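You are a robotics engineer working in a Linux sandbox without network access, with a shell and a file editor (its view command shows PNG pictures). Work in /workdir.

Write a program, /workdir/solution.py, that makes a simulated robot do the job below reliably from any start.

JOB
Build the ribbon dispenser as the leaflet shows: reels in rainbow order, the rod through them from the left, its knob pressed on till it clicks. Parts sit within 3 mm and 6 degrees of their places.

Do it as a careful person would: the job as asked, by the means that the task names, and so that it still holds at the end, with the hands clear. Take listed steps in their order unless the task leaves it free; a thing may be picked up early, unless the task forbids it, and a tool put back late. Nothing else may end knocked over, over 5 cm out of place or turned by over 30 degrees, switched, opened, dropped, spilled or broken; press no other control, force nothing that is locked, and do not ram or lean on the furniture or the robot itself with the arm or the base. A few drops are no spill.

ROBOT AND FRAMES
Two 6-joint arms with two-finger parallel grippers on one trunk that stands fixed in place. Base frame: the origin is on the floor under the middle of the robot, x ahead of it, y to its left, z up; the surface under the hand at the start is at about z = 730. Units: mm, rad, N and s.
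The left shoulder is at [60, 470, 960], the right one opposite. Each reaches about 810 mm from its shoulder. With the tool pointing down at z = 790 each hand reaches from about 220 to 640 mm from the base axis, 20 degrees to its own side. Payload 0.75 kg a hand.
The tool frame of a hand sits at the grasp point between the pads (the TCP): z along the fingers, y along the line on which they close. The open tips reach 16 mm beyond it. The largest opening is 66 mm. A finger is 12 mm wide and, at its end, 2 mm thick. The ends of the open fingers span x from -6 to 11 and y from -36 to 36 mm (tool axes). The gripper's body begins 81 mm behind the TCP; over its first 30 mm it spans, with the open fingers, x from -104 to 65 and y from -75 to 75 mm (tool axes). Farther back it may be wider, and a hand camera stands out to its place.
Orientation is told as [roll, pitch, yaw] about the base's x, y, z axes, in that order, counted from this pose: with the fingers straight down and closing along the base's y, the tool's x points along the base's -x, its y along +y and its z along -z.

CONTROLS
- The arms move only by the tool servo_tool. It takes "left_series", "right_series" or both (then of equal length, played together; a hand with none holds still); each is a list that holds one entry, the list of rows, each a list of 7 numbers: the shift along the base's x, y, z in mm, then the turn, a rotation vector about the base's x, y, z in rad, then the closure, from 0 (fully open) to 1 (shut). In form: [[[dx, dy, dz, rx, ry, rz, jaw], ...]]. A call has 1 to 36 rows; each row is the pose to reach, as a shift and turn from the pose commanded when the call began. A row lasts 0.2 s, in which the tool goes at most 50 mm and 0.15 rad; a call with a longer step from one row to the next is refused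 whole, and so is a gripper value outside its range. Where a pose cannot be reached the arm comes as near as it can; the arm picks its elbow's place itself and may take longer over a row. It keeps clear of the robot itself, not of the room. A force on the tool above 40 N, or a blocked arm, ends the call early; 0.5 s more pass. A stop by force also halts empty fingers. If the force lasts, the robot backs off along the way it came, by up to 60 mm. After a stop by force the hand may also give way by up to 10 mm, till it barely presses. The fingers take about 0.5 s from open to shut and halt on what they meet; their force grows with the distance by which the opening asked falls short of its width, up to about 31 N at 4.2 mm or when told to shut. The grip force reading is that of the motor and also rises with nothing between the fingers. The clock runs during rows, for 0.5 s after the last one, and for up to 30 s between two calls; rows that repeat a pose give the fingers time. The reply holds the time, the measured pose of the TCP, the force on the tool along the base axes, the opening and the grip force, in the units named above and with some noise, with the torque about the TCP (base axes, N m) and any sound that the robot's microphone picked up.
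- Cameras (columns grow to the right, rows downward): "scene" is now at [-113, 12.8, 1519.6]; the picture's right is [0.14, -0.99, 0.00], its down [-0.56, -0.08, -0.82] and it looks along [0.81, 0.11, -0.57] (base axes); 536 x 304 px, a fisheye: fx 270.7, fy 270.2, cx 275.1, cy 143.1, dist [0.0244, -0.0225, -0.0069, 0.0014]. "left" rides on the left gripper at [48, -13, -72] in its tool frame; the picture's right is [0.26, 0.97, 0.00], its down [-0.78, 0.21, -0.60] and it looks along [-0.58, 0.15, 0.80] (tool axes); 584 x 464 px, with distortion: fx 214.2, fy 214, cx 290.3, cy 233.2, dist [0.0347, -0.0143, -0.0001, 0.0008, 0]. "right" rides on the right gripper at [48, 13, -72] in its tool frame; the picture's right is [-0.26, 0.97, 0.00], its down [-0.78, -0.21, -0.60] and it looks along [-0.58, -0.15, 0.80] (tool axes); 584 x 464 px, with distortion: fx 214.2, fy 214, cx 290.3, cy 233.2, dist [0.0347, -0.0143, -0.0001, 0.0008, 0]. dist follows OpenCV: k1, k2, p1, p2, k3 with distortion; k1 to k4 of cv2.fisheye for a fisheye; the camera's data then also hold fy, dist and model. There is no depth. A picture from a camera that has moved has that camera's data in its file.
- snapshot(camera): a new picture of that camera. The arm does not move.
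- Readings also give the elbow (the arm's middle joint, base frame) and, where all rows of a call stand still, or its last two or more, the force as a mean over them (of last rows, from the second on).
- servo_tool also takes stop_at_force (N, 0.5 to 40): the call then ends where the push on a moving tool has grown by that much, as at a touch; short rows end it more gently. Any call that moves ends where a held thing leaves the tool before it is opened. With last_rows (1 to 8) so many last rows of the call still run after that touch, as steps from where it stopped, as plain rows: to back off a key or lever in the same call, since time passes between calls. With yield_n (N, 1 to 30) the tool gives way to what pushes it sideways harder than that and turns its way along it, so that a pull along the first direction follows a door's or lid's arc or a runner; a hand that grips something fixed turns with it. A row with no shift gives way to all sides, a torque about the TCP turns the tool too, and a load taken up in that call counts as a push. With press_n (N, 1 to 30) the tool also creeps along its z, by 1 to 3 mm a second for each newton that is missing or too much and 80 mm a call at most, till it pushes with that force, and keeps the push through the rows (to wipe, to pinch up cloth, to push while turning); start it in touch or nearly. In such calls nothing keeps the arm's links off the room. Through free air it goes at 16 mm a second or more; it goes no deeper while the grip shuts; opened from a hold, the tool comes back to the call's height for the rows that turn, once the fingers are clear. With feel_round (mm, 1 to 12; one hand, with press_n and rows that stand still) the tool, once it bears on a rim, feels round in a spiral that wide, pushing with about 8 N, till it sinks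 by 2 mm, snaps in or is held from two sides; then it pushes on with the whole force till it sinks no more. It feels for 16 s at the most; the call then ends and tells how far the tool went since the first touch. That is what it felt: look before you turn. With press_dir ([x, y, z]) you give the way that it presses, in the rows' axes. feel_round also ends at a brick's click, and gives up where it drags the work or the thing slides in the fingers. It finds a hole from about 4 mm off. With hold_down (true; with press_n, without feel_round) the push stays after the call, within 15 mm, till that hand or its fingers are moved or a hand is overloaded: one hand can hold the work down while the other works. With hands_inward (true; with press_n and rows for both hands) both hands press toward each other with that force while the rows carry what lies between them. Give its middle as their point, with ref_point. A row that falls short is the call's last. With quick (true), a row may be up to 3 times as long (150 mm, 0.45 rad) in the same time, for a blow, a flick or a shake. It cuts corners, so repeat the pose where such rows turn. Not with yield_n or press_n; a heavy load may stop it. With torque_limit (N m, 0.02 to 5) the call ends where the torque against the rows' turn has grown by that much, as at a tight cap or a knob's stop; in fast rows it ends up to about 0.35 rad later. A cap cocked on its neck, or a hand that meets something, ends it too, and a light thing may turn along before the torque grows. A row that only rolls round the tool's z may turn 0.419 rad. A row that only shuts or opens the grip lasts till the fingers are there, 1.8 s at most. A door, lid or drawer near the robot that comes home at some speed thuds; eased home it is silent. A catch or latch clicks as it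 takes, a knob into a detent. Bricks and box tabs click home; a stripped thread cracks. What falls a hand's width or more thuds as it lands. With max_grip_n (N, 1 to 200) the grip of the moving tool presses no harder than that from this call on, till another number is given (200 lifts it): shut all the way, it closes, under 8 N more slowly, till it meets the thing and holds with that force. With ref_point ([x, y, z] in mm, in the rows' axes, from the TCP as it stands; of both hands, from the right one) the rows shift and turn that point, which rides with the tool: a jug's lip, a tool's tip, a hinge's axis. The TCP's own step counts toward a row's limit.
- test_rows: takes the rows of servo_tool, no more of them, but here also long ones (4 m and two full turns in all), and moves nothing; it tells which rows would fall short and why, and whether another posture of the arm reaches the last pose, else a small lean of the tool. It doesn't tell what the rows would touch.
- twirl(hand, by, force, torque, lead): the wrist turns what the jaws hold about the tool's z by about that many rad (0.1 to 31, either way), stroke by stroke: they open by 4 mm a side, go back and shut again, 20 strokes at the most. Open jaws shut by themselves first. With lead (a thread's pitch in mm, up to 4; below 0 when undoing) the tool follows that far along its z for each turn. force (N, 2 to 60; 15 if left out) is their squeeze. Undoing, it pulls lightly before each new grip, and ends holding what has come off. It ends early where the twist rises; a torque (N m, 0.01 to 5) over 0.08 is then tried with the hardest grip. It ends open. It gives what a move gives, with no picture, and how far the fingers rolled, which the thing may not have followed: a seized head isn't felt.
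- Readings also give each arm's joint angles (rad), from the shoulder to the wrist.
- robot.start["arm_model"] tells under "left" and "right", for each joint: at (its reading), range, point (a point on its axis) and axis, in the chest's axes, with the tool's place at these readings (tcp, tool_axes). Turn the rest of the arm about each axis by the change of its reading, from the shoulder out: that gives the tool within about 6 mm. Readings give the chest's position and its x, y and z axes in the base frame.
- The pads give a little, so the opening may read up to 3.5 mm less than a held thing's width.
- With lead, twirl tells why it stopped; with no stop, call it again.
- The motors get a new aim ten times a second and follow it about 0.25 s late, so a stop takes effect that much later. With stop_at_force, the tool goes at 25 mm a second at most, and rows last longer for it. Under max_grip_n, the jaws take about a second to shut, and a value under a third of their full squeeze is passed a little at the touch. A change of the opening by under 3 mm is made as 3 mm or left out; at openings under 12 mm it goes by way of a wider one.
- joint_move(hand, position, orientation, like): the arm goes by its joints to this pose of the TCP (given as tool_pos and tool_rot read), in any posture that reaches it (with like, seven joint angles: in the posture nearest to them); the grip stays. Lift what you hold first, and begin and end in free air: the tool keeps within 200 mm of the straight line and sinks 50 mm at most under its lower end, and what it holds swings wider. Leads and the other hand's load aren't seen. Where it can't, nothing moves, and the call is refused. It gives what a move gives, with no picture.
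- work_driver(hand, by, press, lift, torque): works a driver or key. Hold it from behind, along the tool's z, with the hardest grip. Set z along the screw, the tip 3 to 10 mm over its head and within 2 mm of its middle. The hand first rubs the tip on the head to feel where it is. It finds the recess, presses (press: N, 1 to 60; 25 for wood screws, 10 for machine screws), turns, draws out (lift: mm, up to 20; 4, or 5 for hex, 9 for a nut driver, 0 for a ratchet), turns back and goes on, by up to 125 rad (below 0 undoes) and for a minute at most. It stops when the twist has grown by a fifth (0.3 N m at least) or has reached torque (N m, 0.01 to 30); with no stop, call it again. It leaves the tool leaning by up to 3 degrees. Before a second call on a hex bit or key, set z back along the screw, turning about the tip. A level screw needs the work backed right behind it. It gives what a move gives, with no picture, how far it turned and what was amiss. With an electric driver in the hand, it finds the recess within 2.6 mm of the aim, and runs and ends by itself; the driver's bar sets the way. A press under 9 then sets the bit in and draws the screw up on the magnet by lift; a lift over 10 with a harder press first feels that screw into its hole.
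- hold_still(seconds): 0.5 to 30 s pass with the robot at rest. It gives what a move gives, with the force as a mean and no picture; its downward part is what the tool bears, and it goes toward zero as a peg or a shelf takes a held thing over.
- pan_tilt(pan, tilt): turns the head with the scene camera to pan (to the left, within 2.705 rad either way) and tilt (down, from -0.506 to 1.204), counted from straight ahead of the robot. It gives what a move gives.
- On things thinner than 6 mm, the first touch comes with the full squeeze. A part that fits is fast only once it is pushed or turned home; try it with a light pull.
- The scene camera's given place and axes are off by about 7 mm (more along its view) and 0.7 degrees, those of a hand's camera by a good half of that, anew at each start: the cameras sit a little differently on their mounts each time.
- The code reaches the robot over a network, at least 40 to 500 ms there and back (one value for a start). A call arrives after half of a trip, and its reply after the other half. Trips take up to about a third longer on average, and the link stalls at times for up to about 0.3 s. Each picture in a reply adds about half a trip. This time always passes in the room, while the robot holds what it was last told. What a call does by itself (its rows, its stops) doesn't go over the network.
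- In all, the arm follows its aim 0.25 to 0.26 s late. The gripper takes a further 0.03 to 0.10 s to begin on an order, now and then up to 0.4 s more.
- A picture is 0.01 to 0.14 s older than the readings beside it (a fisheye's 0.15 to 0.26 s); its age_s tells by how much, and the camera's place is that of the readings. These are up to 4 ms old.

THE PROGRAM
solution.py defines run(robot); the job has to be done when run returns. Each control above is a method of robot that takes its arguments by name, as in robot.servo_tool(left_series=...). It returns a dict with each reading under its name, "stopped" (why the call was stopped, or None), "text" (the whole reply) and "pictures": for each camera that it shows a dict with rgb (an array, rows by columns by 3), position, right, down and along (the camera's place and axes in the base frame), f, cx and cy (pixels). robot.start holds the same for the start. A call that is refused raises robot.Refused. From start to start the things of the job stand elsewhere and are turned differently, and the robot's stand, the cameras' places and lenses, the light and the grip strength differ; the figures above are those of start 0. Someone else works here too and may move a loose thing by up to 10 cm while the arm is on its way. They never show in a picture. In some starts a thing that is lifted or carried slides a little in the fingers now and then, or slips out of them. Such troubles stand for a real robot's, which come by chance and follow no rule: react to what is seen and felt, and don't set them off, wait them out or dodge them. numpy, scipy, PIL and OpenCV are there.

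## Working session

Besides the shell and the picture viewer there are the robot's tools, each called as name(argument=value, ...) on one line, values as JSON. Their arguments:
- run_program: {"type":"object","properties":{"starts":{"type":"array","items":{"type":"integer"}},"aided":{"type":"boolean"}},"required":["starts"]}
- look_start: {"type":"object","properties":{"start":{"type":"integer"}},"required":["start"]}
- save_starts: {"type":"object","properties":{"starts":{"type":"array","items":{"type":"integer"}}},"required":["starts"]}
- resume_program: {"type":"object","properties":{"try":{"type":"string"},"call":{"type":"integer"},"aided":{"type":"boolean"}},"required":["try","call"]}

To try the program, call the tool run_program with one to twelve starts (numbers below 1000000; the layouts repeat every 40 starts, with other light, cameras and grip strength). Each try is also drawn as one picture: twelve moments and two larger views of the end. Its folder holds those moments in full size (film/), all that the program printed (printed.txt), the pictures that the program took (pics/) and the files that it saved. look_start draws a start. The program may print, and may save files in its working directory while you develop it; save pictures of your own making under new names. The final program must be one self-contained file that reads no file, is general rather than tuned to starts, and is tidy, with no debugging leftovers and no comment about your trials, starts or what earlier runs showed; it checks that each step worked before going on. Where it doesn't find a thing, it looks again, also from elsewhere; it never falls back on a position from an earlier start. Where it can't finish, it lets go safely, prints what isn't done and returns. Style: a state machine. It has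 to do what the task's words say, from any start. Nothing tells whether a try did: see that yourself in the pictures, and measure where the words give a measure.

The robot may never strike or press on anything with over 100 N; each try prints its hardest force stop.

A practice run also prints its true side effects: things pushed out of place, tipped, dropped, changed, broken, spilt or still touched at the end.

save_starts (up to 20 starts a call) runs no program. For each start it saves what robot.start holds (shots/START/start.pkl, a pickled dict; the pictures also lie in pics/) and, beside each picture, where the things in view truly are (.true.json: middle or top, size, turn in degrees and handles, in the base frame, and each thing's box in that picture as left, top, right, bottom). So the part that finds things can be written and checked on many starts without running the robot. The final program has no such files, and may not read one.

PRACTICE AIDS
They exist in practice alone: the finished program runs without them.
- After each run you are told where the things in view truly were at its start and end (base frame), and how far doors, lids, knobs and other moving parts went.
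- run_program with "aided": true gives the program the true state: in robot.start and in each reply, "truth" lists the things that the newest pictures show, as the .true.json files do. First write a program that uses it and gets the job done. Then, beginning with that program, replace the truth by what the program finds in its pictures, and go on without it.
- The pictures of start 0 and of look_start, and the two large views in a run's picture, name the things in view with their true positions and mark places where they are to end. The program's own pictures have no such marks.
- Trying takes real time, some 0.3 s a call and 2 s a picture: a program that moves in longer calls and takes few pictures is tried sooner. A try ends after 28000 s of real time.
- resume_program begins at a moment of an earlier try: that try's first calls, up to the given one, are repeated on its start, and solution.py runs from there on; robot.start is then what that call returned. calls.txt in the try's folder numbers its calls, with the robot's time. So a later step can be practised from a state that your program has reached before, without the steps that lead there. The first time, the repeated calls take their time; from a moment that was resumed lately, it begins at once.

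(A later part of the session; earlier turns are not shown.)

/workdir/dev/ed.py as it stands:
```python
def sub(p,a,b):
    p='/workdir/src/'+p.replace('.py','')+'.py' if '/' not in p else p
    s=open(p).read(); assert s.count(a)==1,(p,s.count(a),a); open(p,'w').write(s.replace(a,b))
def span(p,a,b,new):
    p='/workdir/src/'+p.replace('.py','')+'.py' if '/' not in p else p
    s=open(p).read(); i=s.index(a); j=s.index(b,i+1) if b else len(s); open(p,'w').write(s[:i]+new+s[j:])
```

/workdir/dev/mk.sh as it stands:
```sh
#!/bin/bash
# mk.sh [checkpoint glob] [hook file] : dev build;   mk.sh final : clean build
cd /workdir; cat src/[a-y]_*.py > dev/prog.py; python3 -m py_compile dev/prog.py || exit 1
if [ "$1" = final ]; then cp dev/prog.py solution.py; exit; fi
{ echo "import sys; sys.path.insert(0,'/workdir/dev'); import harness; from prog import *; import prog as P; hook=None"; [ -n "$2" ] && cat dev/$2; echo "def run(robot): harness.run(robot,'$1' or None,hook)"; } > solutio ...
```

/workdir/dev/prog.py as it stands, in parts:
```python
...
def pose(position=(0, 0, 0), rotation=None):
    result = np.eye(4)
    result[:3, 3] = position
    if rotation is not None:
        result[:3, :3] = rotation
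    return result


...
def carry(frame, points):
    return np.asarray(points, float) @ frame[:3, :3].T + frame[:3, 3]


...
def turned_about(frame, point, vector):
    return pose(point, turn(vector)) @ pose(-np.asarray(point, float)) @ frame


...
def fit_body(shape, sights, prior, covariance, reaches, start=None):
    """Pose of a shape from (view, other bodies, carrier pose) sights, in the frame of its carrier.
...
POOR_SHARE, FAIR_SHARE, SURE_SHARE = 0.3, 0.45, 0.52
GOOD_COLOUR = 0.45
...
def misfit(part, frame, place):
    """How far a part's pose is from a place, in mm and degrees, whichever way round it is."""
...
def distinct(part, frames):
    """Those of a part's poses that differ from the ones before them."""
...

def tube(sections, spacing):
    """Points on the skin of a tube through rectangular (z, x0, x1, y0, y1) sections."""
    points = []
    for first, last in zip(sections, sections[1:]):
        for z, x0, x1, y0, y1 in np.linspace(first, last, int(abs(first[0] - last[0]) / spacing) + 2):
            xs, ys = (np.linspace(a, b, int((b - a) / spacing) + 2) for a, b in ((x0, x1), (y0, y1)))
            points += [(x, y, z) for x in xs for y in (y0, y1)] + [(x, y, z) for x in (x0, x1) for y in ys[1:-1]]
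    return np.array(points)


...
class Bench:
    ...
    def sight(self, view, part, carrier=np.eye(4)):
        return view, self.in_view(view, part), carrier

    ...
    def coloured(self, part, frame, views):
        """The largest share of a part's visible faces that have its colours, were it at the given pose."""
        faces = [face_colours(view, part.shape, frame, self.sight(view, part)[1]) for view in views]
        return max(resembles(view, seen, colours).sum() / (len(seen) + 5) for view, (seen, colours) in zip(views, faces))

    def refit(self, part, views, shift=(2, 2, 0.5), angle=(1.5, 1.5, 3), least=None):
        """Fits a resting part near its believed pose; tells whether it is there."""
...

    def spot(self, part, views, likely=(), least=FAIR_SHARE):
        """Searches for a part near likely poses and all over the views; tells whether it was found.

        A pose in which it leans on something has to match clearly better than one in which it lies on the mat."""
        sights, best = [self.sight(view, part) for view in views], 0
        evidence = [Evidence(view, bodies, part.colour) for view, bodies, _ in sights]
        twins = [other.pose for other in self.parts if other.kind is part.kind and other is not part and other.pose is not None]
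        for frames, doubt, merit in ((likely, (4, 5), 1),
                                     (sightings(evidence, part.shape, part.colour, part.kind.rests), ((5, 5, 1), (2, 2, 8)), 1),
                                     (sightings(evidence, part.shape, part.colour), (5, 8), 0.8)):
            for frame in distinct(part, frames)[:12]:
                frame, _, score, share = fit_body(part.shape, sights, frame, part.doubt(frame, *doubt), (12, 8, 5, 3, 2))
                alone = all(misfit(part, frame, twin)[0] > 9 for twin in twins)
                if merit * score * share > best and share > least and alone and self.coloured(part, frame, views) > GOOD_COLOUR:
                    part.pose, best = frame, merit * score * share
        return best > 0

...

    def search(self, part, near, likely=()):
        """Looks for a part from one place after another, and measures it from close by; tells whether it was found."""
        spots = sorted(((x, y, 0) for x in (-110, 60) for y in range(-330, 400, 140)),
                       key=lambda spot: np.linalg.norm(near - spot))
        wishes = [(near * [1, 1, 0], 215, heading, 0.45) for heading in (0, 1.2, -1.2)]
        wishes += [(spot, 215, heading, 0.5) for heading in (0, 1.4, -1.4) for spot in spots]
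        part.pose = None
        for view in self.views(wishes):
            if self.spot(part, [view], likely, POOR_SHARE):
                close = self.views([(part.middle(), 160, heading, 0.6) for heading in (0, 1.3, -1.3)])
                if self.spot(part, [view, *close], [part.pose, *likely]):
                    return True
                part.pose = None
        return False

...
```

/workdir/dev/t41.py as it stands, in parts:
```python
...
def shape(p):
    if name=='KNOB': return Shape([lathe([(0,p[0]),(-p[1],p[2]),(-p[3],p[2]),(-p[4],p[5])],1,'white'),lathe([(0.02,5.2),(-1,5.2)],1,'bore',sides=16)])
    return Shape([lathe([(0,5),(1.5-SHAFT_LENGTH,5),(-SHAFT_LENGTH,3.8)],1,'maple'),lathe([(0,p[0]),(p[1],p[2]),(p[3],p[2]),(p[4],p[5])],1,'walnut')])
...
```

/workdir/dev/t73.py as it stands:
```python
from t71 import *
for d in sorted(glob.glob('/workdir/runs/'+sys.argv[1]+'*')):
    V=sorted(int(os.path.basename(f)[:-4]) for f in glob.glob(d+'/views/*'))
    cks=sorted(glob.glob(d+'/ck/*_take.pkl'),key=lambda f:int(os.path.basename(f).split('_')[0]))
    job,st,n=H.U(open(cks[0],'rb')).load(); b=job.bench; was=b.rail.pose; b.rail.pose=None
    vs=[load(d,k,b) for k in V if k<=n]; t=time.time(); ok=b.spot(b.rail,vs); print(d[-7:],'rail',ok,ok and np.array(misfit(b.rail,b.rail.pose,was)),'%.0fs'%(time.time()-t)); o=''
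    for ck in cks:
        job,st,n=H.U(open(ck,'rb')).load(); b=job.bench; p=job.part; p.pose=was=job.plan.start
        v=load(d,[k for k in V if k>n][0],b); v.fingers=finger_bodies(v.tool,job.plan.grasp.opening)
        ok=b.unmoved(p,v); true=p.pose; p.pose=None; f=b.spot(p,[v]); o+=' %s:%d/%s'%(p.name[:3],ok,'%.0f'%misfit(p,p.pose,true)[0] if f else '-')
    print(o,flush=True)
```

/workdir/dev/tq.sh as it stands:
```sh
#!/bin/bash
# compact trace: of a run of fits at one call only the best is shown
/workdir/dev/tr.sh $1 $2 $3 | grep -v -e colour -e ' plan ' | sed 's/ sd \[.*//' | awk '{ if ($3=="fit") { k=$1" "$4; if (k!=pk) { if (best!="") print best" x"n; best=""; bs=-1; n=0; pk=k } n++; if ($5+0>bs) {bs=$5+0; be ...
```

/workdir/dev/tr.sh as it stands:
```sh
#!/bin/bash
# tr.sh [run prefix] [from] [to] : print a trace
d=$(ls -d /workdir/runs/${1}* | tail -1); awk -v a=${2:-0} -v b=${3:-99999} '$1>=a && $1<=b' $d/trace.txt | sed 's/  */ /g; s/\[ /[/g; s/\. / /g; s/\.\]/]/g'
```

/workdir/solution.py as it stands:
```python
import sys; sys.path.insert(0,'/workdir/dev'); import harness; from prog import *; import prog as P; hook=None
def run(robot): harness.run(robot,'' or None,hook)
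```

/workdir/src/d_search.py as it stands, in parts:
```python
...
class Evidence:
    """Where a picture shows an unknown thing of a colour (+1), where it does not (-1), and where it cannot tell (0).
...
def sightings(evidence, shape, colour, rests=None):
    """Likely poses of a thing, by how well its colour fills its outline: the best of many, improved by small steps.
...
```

```bash
cd /workdir/dev; cat > u.py <<'EOF'
from ed import *
span('g_bench','    def spot(self','    def search(self','''    def spot(self, part, views, likely=(), least=FAIR_SHARE, favour=1.0):
        """Searches for a part near likely poses and all over the views; tells whether it was found.

        A pose in which it leans on something has to match clearly better than one in which it lies on the mat."""
        sights, fits = [self.sight(view, part) for view in views], []
        evidence = [Evidence(view, bodies, part.colour) for view, bodies, _ in sights]
        twins = [other.pose for other in self.parts if other.kind is part.kind and other is not part]

        def weigh(frames, doubt, merit):
            for frame in distinct(part, frames)[:12]:
                frame, _, score, share = fit_body(part.shape, sights, frame, part.doubt(frame, *doubt), (12, 8, 5, 3, 2))
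                alone = all(twin is None or misfit(part, frame, twin)[0] > 9 for twin in twins)
                if share > least and alone and self.coloured(part, frame, views) > GOOD_COLOUR:
                    fits.append((merit * score * share, frame, doubt, merit))
            fits.sort(key=lambda fit: -fit[0])

        weigh(likely, (4, 5), favour)
        weigh(sightings(evidence, part.shape, part.colour, part.kind.rests), ((5, 5, 1), (2, 2, 8)), 1)
        weigh(sightings(evidence, part.shape, part.colour), (5, 8), 0.8)
        if fits:
            _, best, doubt, merit = fits[0]
            weigh(look_alikes(part, best), doubt, min(merit, 1))
            part.pose = fits[0][1]
        return bool(fits)

    def unmoved(self, part, view):
        """Fits a resting part near its believed pose, unless it clearly matches better elsewhere; tells if it is there."""
        believed, middle = part.pose, part.middle()
        if self.spot(part, [view], [believed], part.kind.least_share, 1.3) and np.linalg.norm(part.middle() - middle) > 8:
            return False
        part.pose = believed
        return self.refit(part, [view])

''')
sub('f_parts','''def tube(sections''','''def look_alikes(part, frame):
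    """Poses that a picture may confuse with a given one: shifted lengthwise, or end for end."""
    ways = (frame, turned_about(frame, carry(frame, part.shape.middle), np.pi * frame[:3, 2]))
    return [way @ pose(shift * Y) for way in ways for shift in (0, 9, -9, 18, -18)]


def tube(sections''')
EOF
PYTHONPATH=. python3 u.py; ./mk.sh; export OMP_NUM_THREADS=1 OPENBLAS_NUM_THREADS=1; (timeout 560 python3 t73.py '042_start[03]' > o0.txt 2>&1 &  timeout 560 python3 t73.py '042_start[16]' > o1.txt 2>&1; wait); cat o0.txt o1.txt
```

```text
_start0 rail True [0. 0.] 16s
 che:1/1 che:1/- che:1/0 red:1/1 ora:1/0 gre:1/0 blu:1/1 blu:1/0 pur:1/0 pur:1/0 pur:1/0 rod:1/193 rod:1/10 kno:1/1 tie:1/0 tie:1/0
_start3 rail True [0. 0.] 13s
 che:1/0 che:1/0 che:1/0 red:1/1 red:1/1 ora:1/0 gre:1/0 blu:1/0 pur:1/1 rod:1/16 rod:1/5
start11 rail True [0.  0.1] 12s
 che:1/- che:1/- che:1/0 red:1/0 ora:1/1 gre:1/1 gre:1/2 blu:1/1 pur:1/1 rod:1/10 rod:1/5 kno:1/0 kno:1/18 kno:1/18 kno:1/1 kno:1/0 tie:1/0 tie:1/0
_start6 rail True [0. 0.] 14s
 che:1/2 che:1/0 che:1/- che:1/13 red:1/2 ora:1/0 gre:1/1 blu:1/1 pur:1/0 pur:1/0 rod:1/12 rod:1/3 rod:1/245 kno:1/0 kno:0/18 kno:1/16 kno:1/19 kno:1/- tie:1/0 tie:1/33
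```

```bash
cd /workdir/dev; export OMP_NUM_THREADS=1 OPENBLAS_NUM_THREADS=1; (timeout 560 python3 t71.py 042 rod,knob,rail plan > o0.txt 2>&1 &  timeout 560 python3 t30.py 0 > o1.txt 2>&1; wait); cat o0.txt; cat t30.py; tail -30 o1.txt
```

```text
t0 608 rod  | [-52.9 243.2   5.5] [0.  1.  0.1] 0.67 c0.96 2.1s | [-53.9 244.3   8.5] [0. 1. 0.] 0.68 c0.98 5.5s plan l 0.9 w22 thread_rod [-0.6 82.8 43.7] 1s
t0 668 knob  | [  81.3 -269.    24.5] [ 0.2 -0.4  0.9] 0.36 c0.53 1.5s | none 2.9s
t0 861 tie rail  | [-18.  -48.4  80.8] [0.1 1.  0. ] 0.68 c0.70 2.0s | none 3.6s
11 751 rod  | [ -8.2 180.7  -3.2] [-0. -1. -0.] 0.74 c0.95 1.7s | [-12.6 206.8   8.6] [0. 1. 0.] 0.59 c0.99 5.2s plan l 0.7 w22 thread_rod [-0.4 83.  43.5] 1s
11 814 knob  | [ -15.9 -204.4   10.7] [-0.1  1.   0. ] 0.50 c0.86 1.6s | [ -16.4 -204.4   11. ] [-0.1  1.  -0. ] 0.57 c0.86 4.5s plan r 1.5 w22 offer_knob [ -0.6 -83.3  43.6] 0s
11 1145 tie rail  | [-128.6 -124.3    4.8] [-0.7  0.7 -0. ] 0.77 c0.97 1.7s | [-128.9 -124.6    4.7] [-0.7  0.7 -0. ] 0.71 c0.97 5.2s plan r 1.4 w22 fit_rail [ 0.1  0.3 83.3] 0s
t3 607 rod  | [-48.4 179.5  -5.7] [-0.  -1.  -0.1] 0.78 c0.91 1.7s | [-51.7 240.6   8.3] [0. 1. 0.] 0.68 c0.98 5.2s plan l 0.9 w22 thread_rod [-0.4 82.7 43.6] 1s
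t6 504 rod  | [-37.  219.8   2.2] [0. 1. 0.] 0.83 c0.88 1.7s | [-42.5 237.3   7.9] [0. 1. 0.] 0.56 c0.97 5.6s plan l 1.6 w22 thread_rod [-0.5 83.  43.6] 1s
t6 608 knob  | [  -0.8 -142.6   -3.6] [ 1.  -0.   0.2] 0.54 c0.96 1.2s | [ -12.5 -138.7   11.3] [ 0.1  1.  -0. ] 0.49 c0.95 3.8s plan r 0.4 w22 set_down [-165.   30.   11.] 5s
t6 695 tie rail  | [-86.9   3.6  14. ] [-0.6 -0.8 -0.1] 0.68 c0.88 1.9s | [-86.7   3.9  14.1] [-0.6 -0.8 -0.1] 0.66 c0.99 5.2s plan r 1.5 w22 fit_rail [-0.6 -0.2 83.3] 0s
from lib import *
def say(*a): pass
seen=set()
def desc(job):
    t=time.time()
    try: job.prepare()
    except Interrupted as e: return 'FAIL'
    pl=job.plan; T=pl.end@pl.grasp.pose
    return '%s %s%.1f off%d lean%d/%d %.0fs'%(job.delivery.__name__[:6],pl.arm.name[0],pl.cost,pl.grasp.pose[1,3],np.degrees(np.arcsin(T[1,2])),np.degrees(np.arcsin(T[0,2])),time.time()-t)
for s in range(int(sys.argv[1]),40,2):
    O=origin(s); new=tuple(O) not in seen; seen.add(tuple(O)); job=Job(Fake(s)); b=job.bench
    for a in b.arms: a.place_board(pose(O))
    job.tasks=job.leaflet(); o=''
    r=[t for t in truth(s) if t['name']=='tie rail'][0]
    b.rail.pose=pose(np.array(r['centre'])-O,turn([0,0,np.radians(r['yaw']+90)]))
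    for t in job.tasks:
        job.task,job.part=t,t.part
        if t.part is b.rail or (new and t.part in(b.rod,b.knob)):
            o+=' | '+desc(job)
            if job.delivery==job.set_down: t.part.pose=job.plan.end; o+=' > '+desc(job)
        t.part.pose=t.place
        if new and t.part is b.rod:
            st=Station(b.rod,t.place,b.obstacles(b.rod)); o+=' back %.1f'%plan_carry(st,st,[b.left],BACKING_POSES).cost
    print(s,O[:2].astype(int),o,flush=True)
0 [500 -50]  | thread l0.6 off9 lean-20/14 1s back 0.9 | offer_ r1.7 off-17 lean29/0 0s | fit_ra r1.5 off33 lean10/0 0s
2 [ 500 -150]  | thread l1.6 off9 lean-20/48 1s back 1.6 | offer_ r1.7 off-17 lean29/0 0s | fit_ra r0.9 off30 lean0/0 0s
4 [ 400 -100]  | thread l0.6 off9 lean-20/0 1s back 1.0 | offer_ r2.1 off-17 lean29/0 0s | fit_ra r1.1 off30 lean0/0 0s
6 [ 550 -100]  | thread l1.7 off9 lean-20/28 1s back 1.6 | offer_ r1.7 off-17 lean29/6 0s | fit_ra r1.6 off33 lean10/0 0s
8 [500  50]  | thread l0.6 off9 lean-20/0 1s back 0.9 | offer_ r1.8 off-17 lean29/12 0s | fit_ra l1.7 off33 lean-10/0 0s
10 [550 -50]  | thread l0.9 off9 lean-20/21 1s back 1.1 | offer_ r1.8 off-17 lean29/12 0s | fit_ra r2.6 off50 lean20/0 2s
12 [450   0]  | thread l0.6 off9 lean-20/0 1s back 0.9 | offer_ r1.8 off-17 lean29/0 0s | fit_ra l1.4 off35 lean-20/0 0s
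14 [450   0]  | fit_ra r1.6 off33 lean10/0 0s
16 [ 500 -150]  | fit_ra r0.9 off30 lean0/0 0s
18 [500   0]  | thread l0.6 off9 lean-20/7 1s back 0.9 | offer_ r1.8 off-17 lean29/6 0s | fit_ra l2.4 off50 lean-20/0 0s
20 [ 550 -100]  | fit_ra r1.9 off35 lean20/0 0s
22 [450   0]  | fit_ra r1.5 off33 lean10/0 0s
24 [450 -50]  | thread l0.5 off9 lean-20/7 1s back 0.9 | offer_ r1.7 off-17 lean29/0 0s | fit_ra r1.2 off30 lean0/0 0s
26 [ 450 -100]  | thread l0.7 off9 lean-20/7 1s back 1.0 | offer_ r1.7 off-17 lean29/0 0s | fit_ra r1.1 off30 lean0/0 0s
28 [500   0]  | fit_ra r2.1 off35 lean20/0 0s
30 [ 550 -100]  | fit_ra r1.8 off33 lean10/0 0s
32 [ 450 -100]  | fit_ra r0.5 off30 lean0/0 0s
34 [450  50]  | thread l0.6 off9 lean-20/-7 1s back 0.9 | offer_ r1.9 off-17 lean29/0 0s | fit_ra l0.9 off33 lean-10/0 0s
36 [ 400 -100]  | fit_ra r1.7 off30 lean0/0 0s
38 [ 550 -100]  | fit_ra r2.5 off33 lean10/0 0s
```

View /workdir/v/a.png

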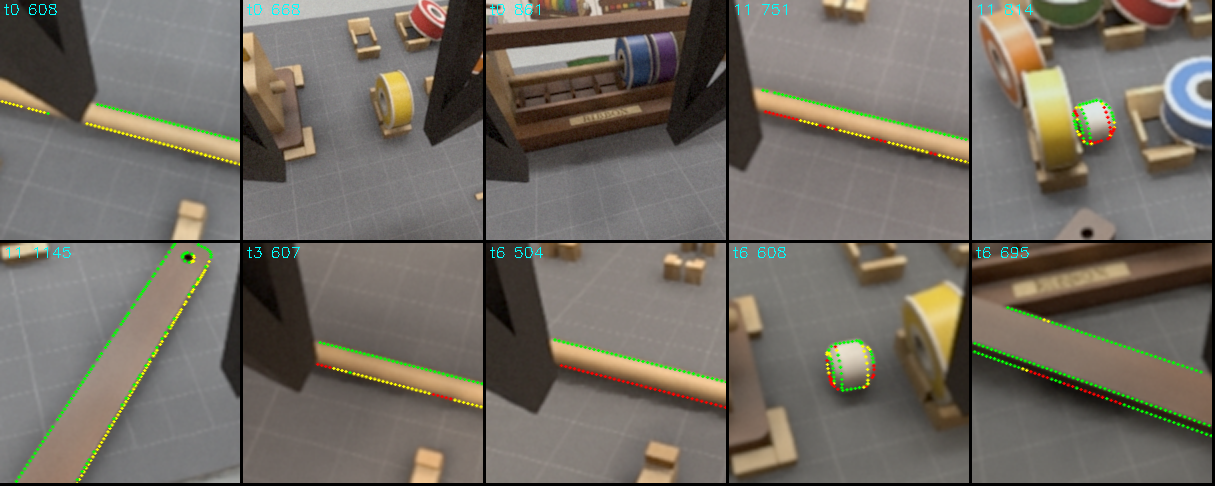

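```bash
cd /workdir/dev; export OMP_NUM_THREADS=1 OPENBLAS_NUM_THREADS=1; cat t42.py; (timeout 560 python3 t30.py 1 > o1.txt 2>&1 &  (timeout 280 python3 t42.py 0;timeout 280 python3 t42.py 1) > o0.txt 2>&1; wait); cut -c1-150 o1.txt; cut -c1-200 o0.txt; ./tq.sh 042_start0 861 880 | grep -v "fit \|colour" | cut -c1-150
```

```text
from lib import *
def desc(job):
    t=time.time()
    try: job.prepare()
    except Interrupted as e: return 'FAIL'
    pl=job.plan
    return '%s%s %s%.1f %.0fs'%(job.delivery.__name__[:4],pl.end[:2,3].astype(int) if job.delivery==job.set_down else '',pl.arm.name[0],pl.cost,time.time()-t)
for s in range(int(sys.argv[1]),40,2):
    O=origin(s); job=Job(Fake(s)); b=job.bench
    for a in b.arms: a.place_board(pose(O))
    job.tasks=job.leaflet(); o=''
    r=[t for t in truth(s) if t['name']=='tie rail'][0]
    b.rail.pose=pose(np.array(r['centre'])-O,turn([0,0,np.radians(r['yaw']+90)]))
    for t in job.tasks[:2]:
        job.task,job.part=t,t.part
        o+=' | '+desc(job)
        if job.delivery==job.set_down: t.part.pose=job.plan.end; o+=' > '+desc(job)
        t.part.pose=t.place
    print(s,O[:2].astype(int),len(b.free_places(t.part)),o,flush=True)
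1 [500 -50]  | thread l0.6 off9 lean-20/14 1s back 0.9 | offer_ r1.7 off-17 lean29/0 0s | fit_ra r1.7 off33 lean10/0 0s
3 [ 400 -100]  | thread l0.6 off9 lean-20/0 1s back 1.0 | offer_ r2.1 off-17 lean29/0 0s | fit_ra r1.3 off30 lean0/0 0s
5 [500  50]  | thread l0.6 off9 lean-20/0 1s back 0.9 | offer_ r1.8 off-17 lean29/12 0s | fit_ra l1.4 off33 lean-10/0 0s
7 [500 -50]  | fit_ra r1.6 off33 lean10/0 0s
9 [550   0]  | thread l0.7 off9 lean-20/14 1s back 1.0 | offer_ r1.8 off-17 lean29/12 0s | fit_ra r3.9 off54 lean29/0 1s
11 [450   0]  | thread l0.6 off9 lean-20/0 1s back 0.9 | offer_ r1.8 off-17 lean29/0 0s | fit_ra r1.4 off33 lean10/0 0s
13 [ 400 -150]  | thread l0.8 off9 lean-20/7 1s back 1.0 | offer_ r2.1 off-17 lean29/0 0s | fit_ra r1.5 off30 lean0/0 0s
15 [400  50]  | thread l0.6 off9 lean-20/-7 1s back 0.9 | offer_ r2.4 off-17 lean29/0 0s | fit_ra l1.2 off30 lean0/0 0s
17 [ 400 -100]  | fit_ra r1.1 off30 lean0/0 0s
19 [500 -50]  | fit_ra r1.8 off33 lean10/0 0s
21 [500 -50]  | fit_ra r1.6 off33 lean10/0 0s
23 [400   0]  | thread l0.6 off9 lean-20/-7 1s back 0.9 | offer_ r2.3 off-17 lean29/0 0s | fit_ra r1.2 off33 lean10/0 0s
25 [450 -50]  | thread l0.5 off9 lean-20/7 1s back 0.9 | offer_ r1.7 off-17 lean29/0 0s | fit_ra r1.1 off33 lean10/0 0s
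27 [ 450 -150]  | thread l1.1 off9 lean-20/14 1s back 1.1 | offer_ r1.7 off-17 lean29/0 0s | fit_ra r0.7 off30 lean0/0 0s
29 [450   0]  | fit_ra r1.5 off33 lean10/0 0s
31 [500 -50]  | fit_ra r1.8 off33 lean10/0 0s
33 [ 550 -100]  | thread l1.6 off9 lean-20/28 1s back 1.6 | offer_ r1.7 off-17 lean29/6 0s | fit_ra r2.0 off35 lean20/0 0s
35 [400   0]  | fit_ra l1.0 off33 lean-10/0 0s
37 [ 450 -100]  | thread l0.7 off9 lean-20/7 1s back 1.0 | offer_ r1.7 off-17 lean29/0 0s | fit_ra r0.7 off30 lean0/0 0s
39 [ 550 -150]  | thread l2.2 off9 lean-20/41 1s back 2.7 | offer_ r1.7 off-17 lean29/6 0s | fit_ra r1.5 off33 lean10/0 0s
0 [500 -50] 20  | set_[-165   45] l0.4 1s > seat r0.2 0s | seat l0.9 0s
2 [ 500 -150] 18  | set_[-105  120] l1.3 0s > seat r0.2 0s | set_[-150  165] l0.5 1s > seat r0.6 0s
4 [ 400 -100] 20  | set_[-105   90] l0.2 1s > seat r0.1 0s | seat l0.7 0s
6 [ 550 -100] 22  | set_[-150   75] l1.4 0s > seat r0.3 0s | set_[-150   75] l0.9 1s > seat r1.7 0s
8 [500  50] 18  | seat l2.7 1s | seat l0.1 0s
10 [550 -50] 22  | set_[-150   45] l0.9 1s > seat r0.5 0s | seat l1.6 0s
12 [450   0] 20  | set_[-90   0] l0.2 1s > seat r0.3 0s | seat l0.2 0s
14 [450   0] 21  | set_[-165    0] l0.1 1s > seat r0.3 0s | seat l0.2 0s
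16 [ 500 -150] 18  | set_[-105  120] l1.3 1s > seat r0.2 0s | set_[-150  165] l0.5 1s > seat r0.6 0s
18 [500   0] 21  | set_[-105   30] l0.2 1s > seat r0.9 0s | seat l0.4 0s
20 [ 550 -100] 20  | set_[-150   75] l1.4 0s > seat r0.3 0s | set_[-150   75] l0.9 1s > seat r1.7 0s
22 [450   0] 18  | set_[-90 -30] l0.6 1s > seat r0.2 0s | seat l0.2 0s
24 [450 -50] 20  | set_[-165    0] l0.6 1s > seat r0.1 0s | seat l0.5 0s
26 [ 450 -100] 21  | set_[-150   90] l0.3 1s > seat r0.1 0s | seat l1.3 0s
28 [500   0] 19  | set_[-90 -30] l0.9 1s > seat r0.5 0s | seat l0.4 0s
30 [ 550 -100] 20  | set_[-150   90] l1.2 0s > seat r0.4 0s | set_[-105   90] l1.0 1s > seat r1.7 0s
32 [ 450 -100] 23  | set_[-105   60] l0.6 1s > seat r0.1 0s | seat l1.3 0s
34 [450  50] 20  | seat l1.4 0s | seat l0.0 0s
36 [ 400 -100] 20  | set_[-105   75] l0.2 1s > seat r0.1 0s | seat l0.7 0s
38 [ 550 -100] 21  | set_[-165   90] l1.2 0s > seat r0.4 0s | set_[-150  150] l0.6 1s > seat r2.0 0s
1 [500 -50] 19  | set_[-165   15] l0.6 1s > seat r0.2 0s | seat l0.9 0s
3 [ 400 -100] 22  | set_[-105   90] l0.2 1s > seat r0.1 0s | seat l0.7 0s
5 [500  50] 20  | seat l2.7 1s | seat l0.1 0s
7 [500 -50] 21  | set_[-165   45] l0.4 1s > seat r0.2 0s | seat l0.9 0s
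9 [550   0] 20  | set_[-150    0] l0.6 1s > seat r0.9 0s | seat l0.8 0s
11 [450   0] 22  | set_[-105    0] l0.2 1s > seat r0.3 0s | seat l0.2 0s
13 [ 400 -150] 23  | set_[-105  120] l0.4 2s > seat r0.1 0s | seat l2.2 0s
15 [400  50] 20  | seat l0.9 0s | seat l0.0 0s
17 [ 400 -100] 21  | set_[-105  120] l0.1 1s > seat r0.2 0s | seat l0.7 0s
19 [500 -50] 21  | set_[-150   45] l0.4 1s > seat r0.2 0s | seat l0.9 0s
21 [500 -50] 18  | set_[-150  120] l0.4 1s > seat r1.2 0s | seat l0.9 0s
23 [400   0] 21  | seat l2.5 1s | seat l0.1 0s
25 [450 -50] 19  | set_[-90  45] l0.3 1s > seat r0.2 0s | seat l0.5 0s
27 [ 450 -150] 21  | set_[-105  135] l0.7 1s > seat r0.2 0s | set_[-105  135] l0.4 1s > seat r0.2 0s
29 [450   0] 21  | set_[-165   15] l0.1 1s > seat r0.4 0s | seat l0.2 0s
31 [500 -50] 21  | set_[-120   30] l0.6 1s > seat r0.3 0s | seat l0.9 0s
33 [ 550 -100] 18  | set_[-150  120] l1.2 0s > seat r0.7 0s | set_[-105  120] l0.8 0s > seat r1.9 0s
35 [400   0] 21  | seat l2.6 1s | seat l0.1 0s
37 [ 450 -100] 21  | set_[-120   75] l0.5 1s > seat r0.1 0s | seat l1.3 0s
39 [ 550 -150] 21  | set_[-150  120] l2.0 0s > seat r0.2 0s | set_[-150  120] l1.1 0s > seat r0.9 0s
3001 STOPPED TEST DROP of tie rail in row 20
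3001 PRINT TEST DROP of tie rail in row 20
3001 STATE recover tie rail
3004 jaw r 14.0 14.0
3006 move r 8 at [-5.7 -43.7 180.7] err [1.5 -1.1 -6.9 -0.3 0.4 0.2] F [2 2 -1]
3006 STATE find tie rail
3014 move r 30 at [-107.7 17.2 68.8] err [-1.3 -1.6 -7.7 -0.7 0.5 0.1] F [4 7 -2]
3014 cam 1.23 0/1 [0.2 -0.1 0 0.1 0.1 0 ] s0 0.1s
3014 spot tie rail True 1 [195.9 -113.9 11.1] [-0.1 -1 0 ]
3021 move r 21 at [72.8 -92.1 77.8] err [-0.4 -0.9 -1.5 0.1 -0 -0.3] F [0 1 0]
3021 cam 1.11 0/1 [-0.1 0.3 0.2 0.1 -0.2 0 ] s1 0.1s
3021 spot tie rail False 2 False False
3032 move r 26 at [-66.5 -84.9 125.5] err [-0 -1 -0.9 -0.1 -0.1 0.1] F [1 0 2]
3032 cam 1.07 0/1 [0 -0.1 0.3 -0 -0 -0 ] s0 0.2s
3032 spot tie rail False 1 False False
3041 move r 35 at [-169.5 -361.1 254.1] err [-0.7 0.2 -0.3 -0 -0 -0.1] F [3 2 1]
3050 move l 39 at [-77.4 108.9 98.5] err [-1 1.1 0.2 0 -0.2 0.1] F [-2 3 0]
3050 cam 1.14 0/1 [0.1 0.1 0.1 -0 -0 -0 ] s0 0.2s
3050 spot tie rail True 1 [105.4 -99.2 5.2] [-0.1 -1 0 ]
3061 move l 40 at [-168.5 462.6 252.8] err [0.1 -0.8 0.2 -0.2 -0.2 -0.1] F [4 -2 0]
3071 move r 43 at [51.8 -87.2 51.4] err [-1 -0.1 -1.7 -0.2 0.1 0 ] F [0 0 1]
3071 cam 0.93 0/1 [-0.2 0.1 0 0.1 -0 0.1] s0 0.1s
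```

```bash
cd /workdir; find runs -name '*.pkl' -delete; cp -r src src_043; cd dev; sed -i "s/^WHICH=.*/WHICH=('cheek',); ONLY=2/" h70.py; ./mk.sh "" h70.py; du -sh /workdir; grep -l "slipped out\|leaves the tool\|left the tool" /workdir/runs/*/trace.txt; grep -h "slipped out\|leaves the tool\|left the tool\|has slid" /workdir/runs/0[34]*/trace.txt | head -20
```

```text
666M	/workdir
/workdir/runs/035_start19/trace.txt
 63  172 PRINT the cheek has slid in the fingers
 69  192 PRINT the cheek has slid in the fingers
 41  122 PRINT the cheek has slid in the fingers
168  404 PRINT the orange reel has slid in the fingers
419 1104 PRINT the knob has slid in the fingers
 42  142 PRINT the cheek has slid in the fingers
328  784 STOPPED stopped in row 6 (right hand): the held thing left the tool; the commanded pose is now the measured one
328  784 PRINT stopped in row 6 (right hand): the held thing left the tool; the commanded pose is now the measured one
 42  132 PRINT the cheek has slid in the fingers
995 3243 PRINT the knob has slid in the fingers
1016 3282 PRINT the knob has slid in the fingers
656 2222 PRINT the rod has slid in the fingers
```

run_program(starts=[1,2,4,5,10,15,20,24])

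```text
start 1: the program ran to its end; ended at 810 s after 286 calls; force stops 0; side effects: none; picture: runs/043_start1/film.png
truly, at the start (base frame, mm): end cheek middle [575.0, 260.0, 777.0], turned -90.0 degrees; end cheek middle [575.0, 180.0, 777.0], turned -90.0 degrees; red satin reel middle [575.0, -290.0, 763.0], turned 10.0 degrees; orange satin reel middle [475.0, -350.0, 763.0], turned 11.0 degrees; yellow satin reel middle [475.0, -230.0, 763.0], turned 17.0 degrees; green satin reel middle [575.0, -230.0, 763.0], turned 12.0 degrees; blue satin reel middle [475.0, -290.0, 763.0], turned 13.0 degrees; purple satin reel middle [575.0, -350.0, 763.0], turned 8.0 degrees; reel rod middle [404.0, 217.0, 753.0], turned 0.0 degrees; tie rail middle [377.0, -147.0, 741.0], turned -90.0 degrees; rod knob middle [371.0, -290.0, 747.0], turned 180.0 degrees; ribbon project board middle [470.0, -30.0, 741.0], turned -90.0 degrees; dispenser base middle [500.0, -50.0, 752.0], turned -90.0 degrees
truly, at the end (base frame, mm): end cheek middle [334.0, -35.0, 777.0], turned -90.0 degrees; end cheek middle [499.0, -126.0, 781.0], turned 90.0 degrees; red satin reel middle [575.0, -290.0, 763.0], turned 5.0 degrees; orange satin reel middle [475.0, -350.0, 763.0], turned 4.0 degrees; yellow satin reel middle [475.0, -230.0, 763.0], turned 6.0 degrees; green satin reel middle [575.0, -230.0, 763.0], turned 6.0 degrees; blue satin reel middle [475.0, -290.0, 763.0], turned 5.0 degrees; purple satin reel middle [575.0, -350.0, 763.0], turned 4.0 degrees; reel rod middle [404.0, 217.0, 753.0], turned 0.0 degrees; tie rail middle [377.0, -147.0, 741.0], turned -89.0 degrees; rod knob middle [371.0, -291.0, 747.0], turned 180.0 degrees; folded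 yellow t-shirt middle [505.0, -555.0, 761.0], turned -89.0 degrees; folded yellow t-shirt middle [515.0, -551.0, 740.0], turned -91.0 degrees
TEST DROP of cheek in row 8
the cheek has slid in the fingers
the cheek has slid in the fingers
TEST DROP of cheek in row 8
stopped in row 6 (left hand): the held thing left the tool; the commanded pose is now the measured one
the cheek is not where it was set down
GIVE UP cheek
the dispenser is built

start 2: the program ran to its end; ended at 601 s after 179 calls; force stops 0; side effects: none; picture: runs/043_start2/film.png
truly, at the start (base frame, mm): end cheek middle [575.0, 160.0, 777.0], turned -90.0 degrees; end cheek middle [575.0, 80.0, 777.0], turned -90.0 degrees; red satin reel middle [575.0, -390.0, 763.0], turned 8.0 degrees; orange satin reel middle [475.0, -450.0, 763.0], turned 10.0 degrees; yellow satin reel middle [475.0, -330.0, 763.0], turned 14.0 degrees; green satin reel middle [575.0, -330.0, 763.0], turned 10.0 degrees; blue satin reel middle [475.0, -390.0, 763.0], turned 11.0 degrees; purple satin reel middle [575.0, -450.0, 763.0], turned 7.0 degrees; reel rod middle [404.0, 117.0, 753.0], turned 0.0 degrees; tie rail middle [365.0, -150.0, 741.0], turned -92.0 degrees; rod knob middle [371.0, -390.0, 747.0], turned 180.0 degrees; ribbon project board middle [470.0, -130.0, 741.0], turned -90.0 degrees; dispenser base middle [500.0, -150.0, 752.0], turned -90.0 degrees; folded yellow t-shirt middle [505.0, -655.0, 761.0], turned -89.0 degrees; folded yellow t-shirt middle [515.0, -651.0, 740.0], turned -91.0 degrees
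truly, at the end (base frame, mm): end cheek middle [586.0, 105.0, 750.0], turned -52.0 degrees; end cheek middle [500.0, -226.0, 781.0], turned -89.0 degrees; red satin reel middle [575.0, -390.0, 763.0], turned 1.0 degrees; orange satin reel middle [475.0, -450.0, 763.0], turned 0.0 degrees; yellow satin reel middle [475.0, -330.0, 763.0], turned 179.0 degrees; green satin reel middle [575.0, -330.0, 763.0], turned 1.0 degrees; blue satin reel middle [475.0, -390.0, 763.0], turned 176.0 degrees; purple satin reel middle [575.0, -450.0, 763.0], turned 1.0 degrees; reel rod middle [404.0, 117.0, 753.0], turned 0.0 degrees; tie rail middle [365.0, -150.0, 741.0], turned -92.0 degrees; rod knob middle [371.0, -390.0, 747.0], turned 180.0 degrees; folded yellow t-shirt middle [505.0, -655.0, 761.0], turned -89.0 degrees; folded yellow t-shirt middle [515.0, -651.0, 740.0], turned -91.0 degrees; dispenser base middle [500.0, -150.0, 752.0], turned -90.0 degrees; ribbon project board middle [470.0, -130.0, 741.0], turned -90.0 degrees
TEST DROP of cheek in row 10
TEST DROP of cheek in row 4
no grasp is found for the cheek
no grasp is found for the cheek
no grasp is found for the cheek
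no grasp is found for the cheek
GIVE UP cheek
the dispenser is built

start 4: the program ran to its end; ended at 567 s after 188 calls; force stops 0; side effects: none; picture: runs/043_start4/film.png
truly, at the start (base frame, mm): end cheek middle [475.0, 210.0, 777.0], turned -90.0 degrees; end cheek middle [475.0, 130.0, 777.0], turned -90.0 degrees; red satin reel middle [475.0, -340.0, 763.0], turned 10.0 degrees; orange satin reel middle [375.0, -400.0, 763.0], turned 11.0 degrees; yellow satin reel middle [375.0, -280.0, 763.0], turned 17.0 degrees; green satin reel middle [475.0, -280.0, 763.0], turned 13.0 degrees; blue satin reel middle [375.0, -340.0, 763.0], turned 13.0 degrees; purple satin reel middle [475.0, -400.0, 763.0], turned 8.0 degrees; reel rod middle [304.0, 167.0, 753.0], turned 0.0 degrees; tie rail middle [271.0, -202.0, 741.0], turned 117.0 degrees; rod knob middle [271.0, -340.0, 747.0], turned 180.0 degrees; dispenser base middle [400.0, -100.0, 752.0], turned -90.0 degrees; ribbon project board middle [370.0, -80.0, 741.0], turned -90.0 degrees; folded yellow t-shirt middle [405.0, -605.0, 761.0], turned -89.0 degrees; folded yellow t-shirt middle [415.0, -601.0, 740.0], turned -91.0 degrees; dispenser leaflet middle [688.0, -60.0, 863.0], turned -90.0 degrees
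truly, at the end (base frame, mm): end cheek middle [399.0, -24.0, 781.0], turned 91.0 degrees; end cheek middle [298.0, -103.0, 741.0], turned 141.0 degrees; red satin reel middle [475.0, -340.0, 763.0], turned 5.0 degrees; orange satin reel middle [375.0, -400.0, 763.0], turned 4.0 degrees; yellow satin reel middle [375.0, -280.0, 763.0], turned 6.0 degrees; green satin reel middle [475.0, -280.0, 763.0], turned 6.0 degrees; blue satin reel middle [375.0, -340.0, 763.0], turned 5.0 degrees; purple satin reel middle [475.0, -400.0, 763.0], turned 4.0 degrees; reel rod middle [304.0, 167.0, 753.0], turned 0.0 degrees; tie rail middle [271.0, -202.0, 741.0], turned 117.0 degrees; rod knob middle [271.0, -341.0, 747.0], turned 180.0 degrees; folded yellow t-shirt middle [405.0, -605.0, 761.0], turned -89.0 degrees; folded yellow t-shirt middle [415.0, -601.0, 740.0], turned -91.0 degrees; dispenser base middle [400.0, -100.0, 752.0], turned -90.0 degrees; ribbon project board middle [370.0, -80.0, 741.0], turned -90.0 degrees
TEST DROP of cheek in row 10
a pose was out of reach
a pose was out of reach
a pose was out of reach
the cheek is not where it was set down
GIVE UP cheek
TEST DROP of cheek in row 14
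the dispenser is built

start 5: the program ran to its end; ended at 456 s after 168 calls; force stops 0; side effects: none; picture: runs/043_start5/film.png
truly, at the start (base frame, mm): end cheek middle [575.0, 360.0, 777.0], turned -90.0 degrees; end cheek middle [575.0, 280.0, 777.0], turned -90.0 degrees; red satin reel middle [575.0, -190.0, 763.0], turned 10.0 degrees; orange satin reel middle [475.0, -250.0, 763.0], turned 11.0 degrees; yellow satin reel middle [475.0, -130.0, 763.0], turned 17.0 degrees; green satin reel middle [575.0, -130.0, 763.0], turned 13.0 degrees; blue satin reel middle [475.0, -190.0, 763.0], turned 13.0 degrees; purple satin reel middle [575.0, -250.0, 763.0], turned 8.0 degrees; reel rod middle [404.0, 317.0, 753.0], turned 0.0 degrees; tie rail middle [368.0, -28.0, 741.0], turned -56.0 degrees; rod knob middle [371.0, -190.0, 747.0], turned 180.0 degrees; ribbon project board middle [470.0, 70.0, 741.0], turned -90.0 degrees; dispenser base middle [500.0, 50.0, 752.0], turned -90.0 degrees; folded yellow t-shirt middle [505.0, -455.0, 761.0], turned -89.0 degrees
truly, at the end (base frame, mm): end cheek middle [499.0, 126.0, 781.0], turned -90.0 degrees; end cheek middle [649.0, 213.0, 761.0], turned -91.0 degrees; red satin reel middle [575.0, -190.0, 763.0], turned 5.0 degrees; orange satin reel middle [475.0, -250.0, 763.0], turned 4.0 degrees; yellow satin reel middle [475.0, -130.0, 763.0], turned 6.0 degrees; green satin reel middle [575.0, -130.0, 763.0], turned 6.0 degrees; blue satin reel middle [475.0, -190.0, 763.0], turned 5.0 degrees; purple satin reel middle [575.0, -250.0, 763.0], turned 4.0 degrees; reel rod middle [404.0, 317.0, 753.0], turned 0.0 degrees; tie rail middle [368.0, -28.0, 741.0], turned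 -56.0 degrees; rod knob middle [371.0, -191.0, 747.0], turned 180.0 degrees; folded yellow t-shirt middle [505.0, -455.0, 761.0], turned -89.0 degrees; folded yellow t-shirt middle [515.0, -451.0, 740.0], turned -91.0 degrees
TEST DROP of cheek in row 13
no grasp is found for the cheek
no grasp is found for the cheek
no grasp is found for the cheek
no grasp is found for the cheek
GIVE UP cheek
TEST DROP of cheek in row 14
the cheek has slid in the fingers
the dispenser is built

start 10: the program ran to its end; ended at 586 s after 200 calls; force stops 0; side effects: none; picture: runs/043_start10/film.png
truly, at the start (base frame, mm): end cheek middle [625.0, 260.0, 777.0], turned -90.0 degrees; end cheek middle [625.0, 180.0, 777.0], turned -90.0 degrees; red satin reel middle [625.0, -290.0, 763.0], turned 9.0 degrees; orange satin reel middle [525.0, -350.0, 763.0], turned 10.0 degrees; yellow satin reel middle [525.0, -230.0, 763.0], turned 15.0 degrees; green satin reel middle [625.0, -230.0, 763.0], turned 11.0 degrees; blue satin reel middle [525.0, -290.0, 763.0], turned 12.0 degrees; purple satin reel middle [625.0, -350.0, 763.0], turned 7.0 degrees; reel rod middle [454.0, 217.0, 753.0], turned 0.0 degrees; tie rail middle [462.0, -43.0, 741.0], turned -104.0 degrees; rod knob middle [421.0, -290.0, 747.0], turned 180.0 degrees; folded yellow t-shirt middle [555.0, -555.0, 761.0], turned -89.0 degrees; folded yellow t-shirt middle [565.0, -551.0, 740.0], turned -91.0 degrees; ribbon project board middle [520.0, -30.0, 741.0], turned -90.0 degrees; dispenser base middle [550.0, -50.0, 752.0], turned -90.0 degrees
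truly, at the end (base frame, mm): end cheek middle [598.0, 108.0, 741.0], turned 155.0 degrees; end cheek middle [549.0, -126.0, 781.0], turned -90.0 degrees; red satin reel middle [625.0, -290.0, 763.0], turned 1.0 degrees; orange satin reel middle [525.0, -350.0, 763.0], turned 4.0 degrees; yellow satin reel middle [525.0, -230.0, 763.0], turned 3.0 degrees; green satin reel middle [625.0, -230.0, 763.0], turned 1.0 degrees; blue satin reel middle [525.0, -290.0, 763.0], turned 4.0 degrees; purple satin reel middle [625.0, -350.0, 763.0], turned 1.0 degrees; reel rod middle [454.0, 217.0, 753.0], turned 0.0 degrees; tie rail middle [462.0, -43.0, 741.0], turned -104.0 degrees; rod knob middle [421.0, -291.0, 747.0], turned 180.0 degrees; folded yellow t-shirt middle [555.0, -555.0, 761.0], turned -89.0 degrees; folded yellow t-shirt middle [565.0, -551.0, 740.0], turned -91.0 degrees
TEST DROP of cheek in row 5
the cheek is not where it was
TEST DROP of cheek in row 12
no grasp is found for the cheek
no grasp is found for the cheek
no grasp is found for the cheek
no grasp is found for the cheek
GIVE UP cheek
the dispenser is built

start 15: the program ran to its end; ended at 500 s after 163 calls; force stops 0; side effects: none; picture: runs/043_start15/film.png
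truly, at the start (base frame, mm): end cheek middle [475.0, 360.0, 777.0], turned -90.0 degrees; end cheek middle [475.0, 280.0, 777.0], turned -90.0 degrees; red satin reel middle [475.0, -190.0, 763.0], turned 10.0 degrees; orange satin reel middle [375.0, -250.0, 763.0], turned 11.0 degrees; yellow satin reel middle [375.0, -130.0, 763.0], turned 17.0 degrees; green satin reel middle [475.0, -130.0, 763.0], turned 12.0 degrees; blue satin reel middle [375.0, -190.0, 763.0], turned 13.0 degrees; purple satin reel middle [475.0, -250.0, 763.0], turned 8.0 degrees; reel rod middle [304.0, 317.0, 753.0], turned 0.0 degrees; tie rail middle [275.0, -53.0, 741.0], turned -77.0 degrees; rod knob middle [271.0, -190.0, 747.0], turned 180.0 degrees; dispenser base middle [400.0, 50.0, 752.0], turned -90.0 degrees; ribbon project board middle [370.0, 70.0, 741.0], turned -90.0 degrees; folded yellow t-shirt middle [405.0, -455.0, 761.0], turned -89.0 degrees; folded yellow t-shirt middle [415.0, -450.0, 740.0], turned -91.0 degrees; dispenser leaflet middle [732.0, 165.0, 863.0], turned -85.0 degrees
truly, at the end (base frame, mm): end cheek middle [400.0, 126.0, 781.0], turned -90.0 degrees; end cheek middle [400.0, -27.0, 781.0], turned -90.0 degrees; red satin reel middle [475.0, -190.0, 763.0], turned 6.0 degrees; orange satin reel middle [375.0, -250.0, 763.0], turned 5.0 degrees; yellow satin reel middle [375.0, -130.0, 763.0], turned 7.0 degrees; green satin reel middle [475.0, -130.0, 763.0], turned 7.0 degrees; blue satin reel middle [375.0, -190.0, 763.0], turned 6.0 degrees; purple satin reel middle [475.0, -250.0, 763.0], turned 5.0 degrees; reel rod middle [304.0, 317.0, 753.0], turned 0.0 degrees; tie rail middle [275.0, -53.0, 741.0], turned -77.0 degrees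; rod knob middle [271.0, -190.0, 747.0], turned 180.0 degrees; folded yellow t-shirt middle [405.0, -455.0, 761.0], turned -89.0 degrees; folded yellow t-shirt middle [415.0, -450.0, 740.0], turned -91.0 degrees; ribbon project board middle [370.0, 70.0, 741.0], turned -90.0 degrees; dispenser base middle [400.0, 50.0, 752.0], turned -90.0 degrees; yellow t-shirt middle [717.0, -409.0, 766.0], its own corners (two of the hem, then the upper outer ends) [[796.0, -404.0, 735.0], [724.0, -413.0, 735.0], [668.0, -311.0, 735.0], [772.0, -486.0, 735.0]], the middle of its top edge [633.0, -386.0, 739.0], 20% lying open
TEST DROP of cheek in row 8
TEST DROP of cheek in row 9
the dispenser is built

start 20: the program ran to its end; ended at 908 s after 302 calls; force stops 0; side effects: none; picture: runs/043_start20/film.png
truly, at the start (base frame, mm): end cheek middle [625.0, 210.0, 777.0], turned -90.0 degrees; end cheek middle [625.0, 130.0, 777.0], turned -90.0 degrees; red satin reel middle [625.0, -340.0, 763.0], turned 10.0 degrees; orange satin reel middle [525.0, -400.0, 763.0], turned 11.0 degrees; yellow satin reel middle [525.0, -280.0, 763.0], turned 17.0 degrees; green satin reel middle [625.0, -280.0, 763.0], turned 12.0 degrees; blue satin reel middle [525.0, -340.0, 763.0], turned 13.0 degrees; purple satin reel middle [625.0, -400.0, 763.0], turned 8.0 degrees; reel rod middle [454.0, 167.0, 753.0], turned 0.0 degrees; tie rail middle [424.0, -191.0, 741.0], turned 118.0 degrees; rod knob middle [421.0, -340.0, 747.0], turned 180.0 degrees; dispenser base middle [550.0, -100.0, 752.0], turned -90.0 degrees; ribbon project board middle [520.0, -80.0, 741.0], turned -90.0 degrees; folded yellow t-shirt middle [555.0, -605.0, 761.0], turned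 -89.0 degrees; folded yellow t-shirt middle [565.0, -601.0, 740.0], turned -91.0 degrees
truly, at the end (base frame, mm): end cheek middle [550.0, -23.0, 781.0], turned -91.0 degrees; end cheek middle [406.0, -67.0, 777.0], turned 90.0 degrees; red satin reel middle [625.0, -340.0, 763.0], turned 1.0 degrees; orange satin reel middle [525.0, -400.0, 763.0], turned 1.0 degrees; yellow satin reel middle [525.0, -280.0, 763.0], turned 1.0 degrees; green satin reel middle [625.0, -280.0, 763.0], turned 2.0 degrees; blue satin reel middle [525.0, -340.0, 763.0], turned 1.0 degrees; purple satin reel middle [625.0, -400.0, 763.0], turned 179.0 degrees; reel rod middle [454.0, 167.0, 753.0], turned 0.0 degrees; tie rail middle [424.0, -191.0, 741.0], turned 118.0 degrees; rod knob middle [421.0, -340.0, 747.0], turned 180.0 degrees; folded yellow t-shirt middle [555.0, -605.0, 761.0], turned -89.0 degrees; folded yellow t-shirt middle [565.0, -601.0, 740.0], turned -91.0 degrees; dispenser base middle [550.0, -99.0, 752.0], turned -90.0 degrees
TEST DROP of cheek in row 7
stopped in row 7 (left hand): the held thing left the tool; the commanded pose is now the measured one
stopped in row 8 (left hand): the held thing left the tool; the commanded pose is now the measured one
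the cheek is not where it was set down
the cheek is not where it was set down
GIVE UP cheek
TEST DROP of cheek in row 12
the cheek is not where it was set down
the dispenser is built

start 24: the program ran to its end; ended at 630 s after 204 calls; force stops 0; side effects: none; picture: runs/043_start24/film.png
truly, at the start (base frame, mm): end cheek middle [525.0, 260.0, 777.0], turned -90.0 degrees; end cheek middle [525.0, 180.0, 777.0], turned -90.0 degrees; red satin reel middle [525.0, -290.0, 763.0], turned 9.0 degrees; orange satin reel middle [425.0, -350.0, 763.0], turned 10.0 degrees; yellow satin reel middle [425.0, -230.0, 763.0], turned 15.0 degrees; green satin reel middle [525.0, -230.0, 763.0], turned 11.0 degrees; blue satin reel middle [425.0, -290.0, 763.0], turned 12.0 degrees; purple satin reel middle [525.0, -350.0, 763.0], turned 7.0 degrees; reel rod middle [354.0, 217.0, 753.0], turned 0.0 degrees; tie rail middle [348.0, -45.0, 741.0], turned -65.0 degrees; rod knob middle [321.0, -290.0, 747.0], turned 180.0 degrees; folded yellow t-shirt middle [455.0, -555.0, 761.0], turned -89.0 degrees; dispenser base middle [450.0, -50.0, 752.0], turned -90.0 degrees; ribbon project board middle [420.0, -30.0, 741.0], turned -90.0 degrees; folded yellow t-shirt middle [465.0, -551.0, 740.0], turned -91.0 degrees
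truly, at the end (base frame, mm): end cheek middle [450.0, 27.0, 781.0], turned -90.0 degrees; end cheek middle [450.0, -127.0, 781.0], turned 90.0 degrees; red satin reel middle [525.0, -290.0, 763.0], turned 180.0 degrees; orange satin reel middle [425.0, -350.0, 763.0], turned 178.0 degrees; yellow satin reel middle [425.0, -230.0, 763.0], turned 2.0 degrees; green satin reel middle [525.0, -230.0, 763.0], turned 180.0 degrees; blue satin reel middle [425.0, -290.0, 763.0], turned 180.0 degrees; purple satin reel middle [525.0, -350.0, 763.0], turned 180.0 degrees; reel rod middle [355.0, 217.0, 753.0], turned 0.0 degrees; tie rail middle [348.0, -45.0, 741.0], turned -65.0 degrees; rod knob middle [321.0, -290.0, 747.0], turned 180.0 degrees; folded yellow t-shirt middle [455.0, -555.0, 761.0], turned -89.0 degrees; folded yellow t-shirt middle [465.0, -551.0, 740.0], turned -91.0 degrees; dispenser base middle [450.0, -50.0, 752.0], turned -90.0 degrees
TEST DROP of cheek in row 3
the cheek is not where it was
TEST DROP of cheek in row 15
the dispenser is built
```

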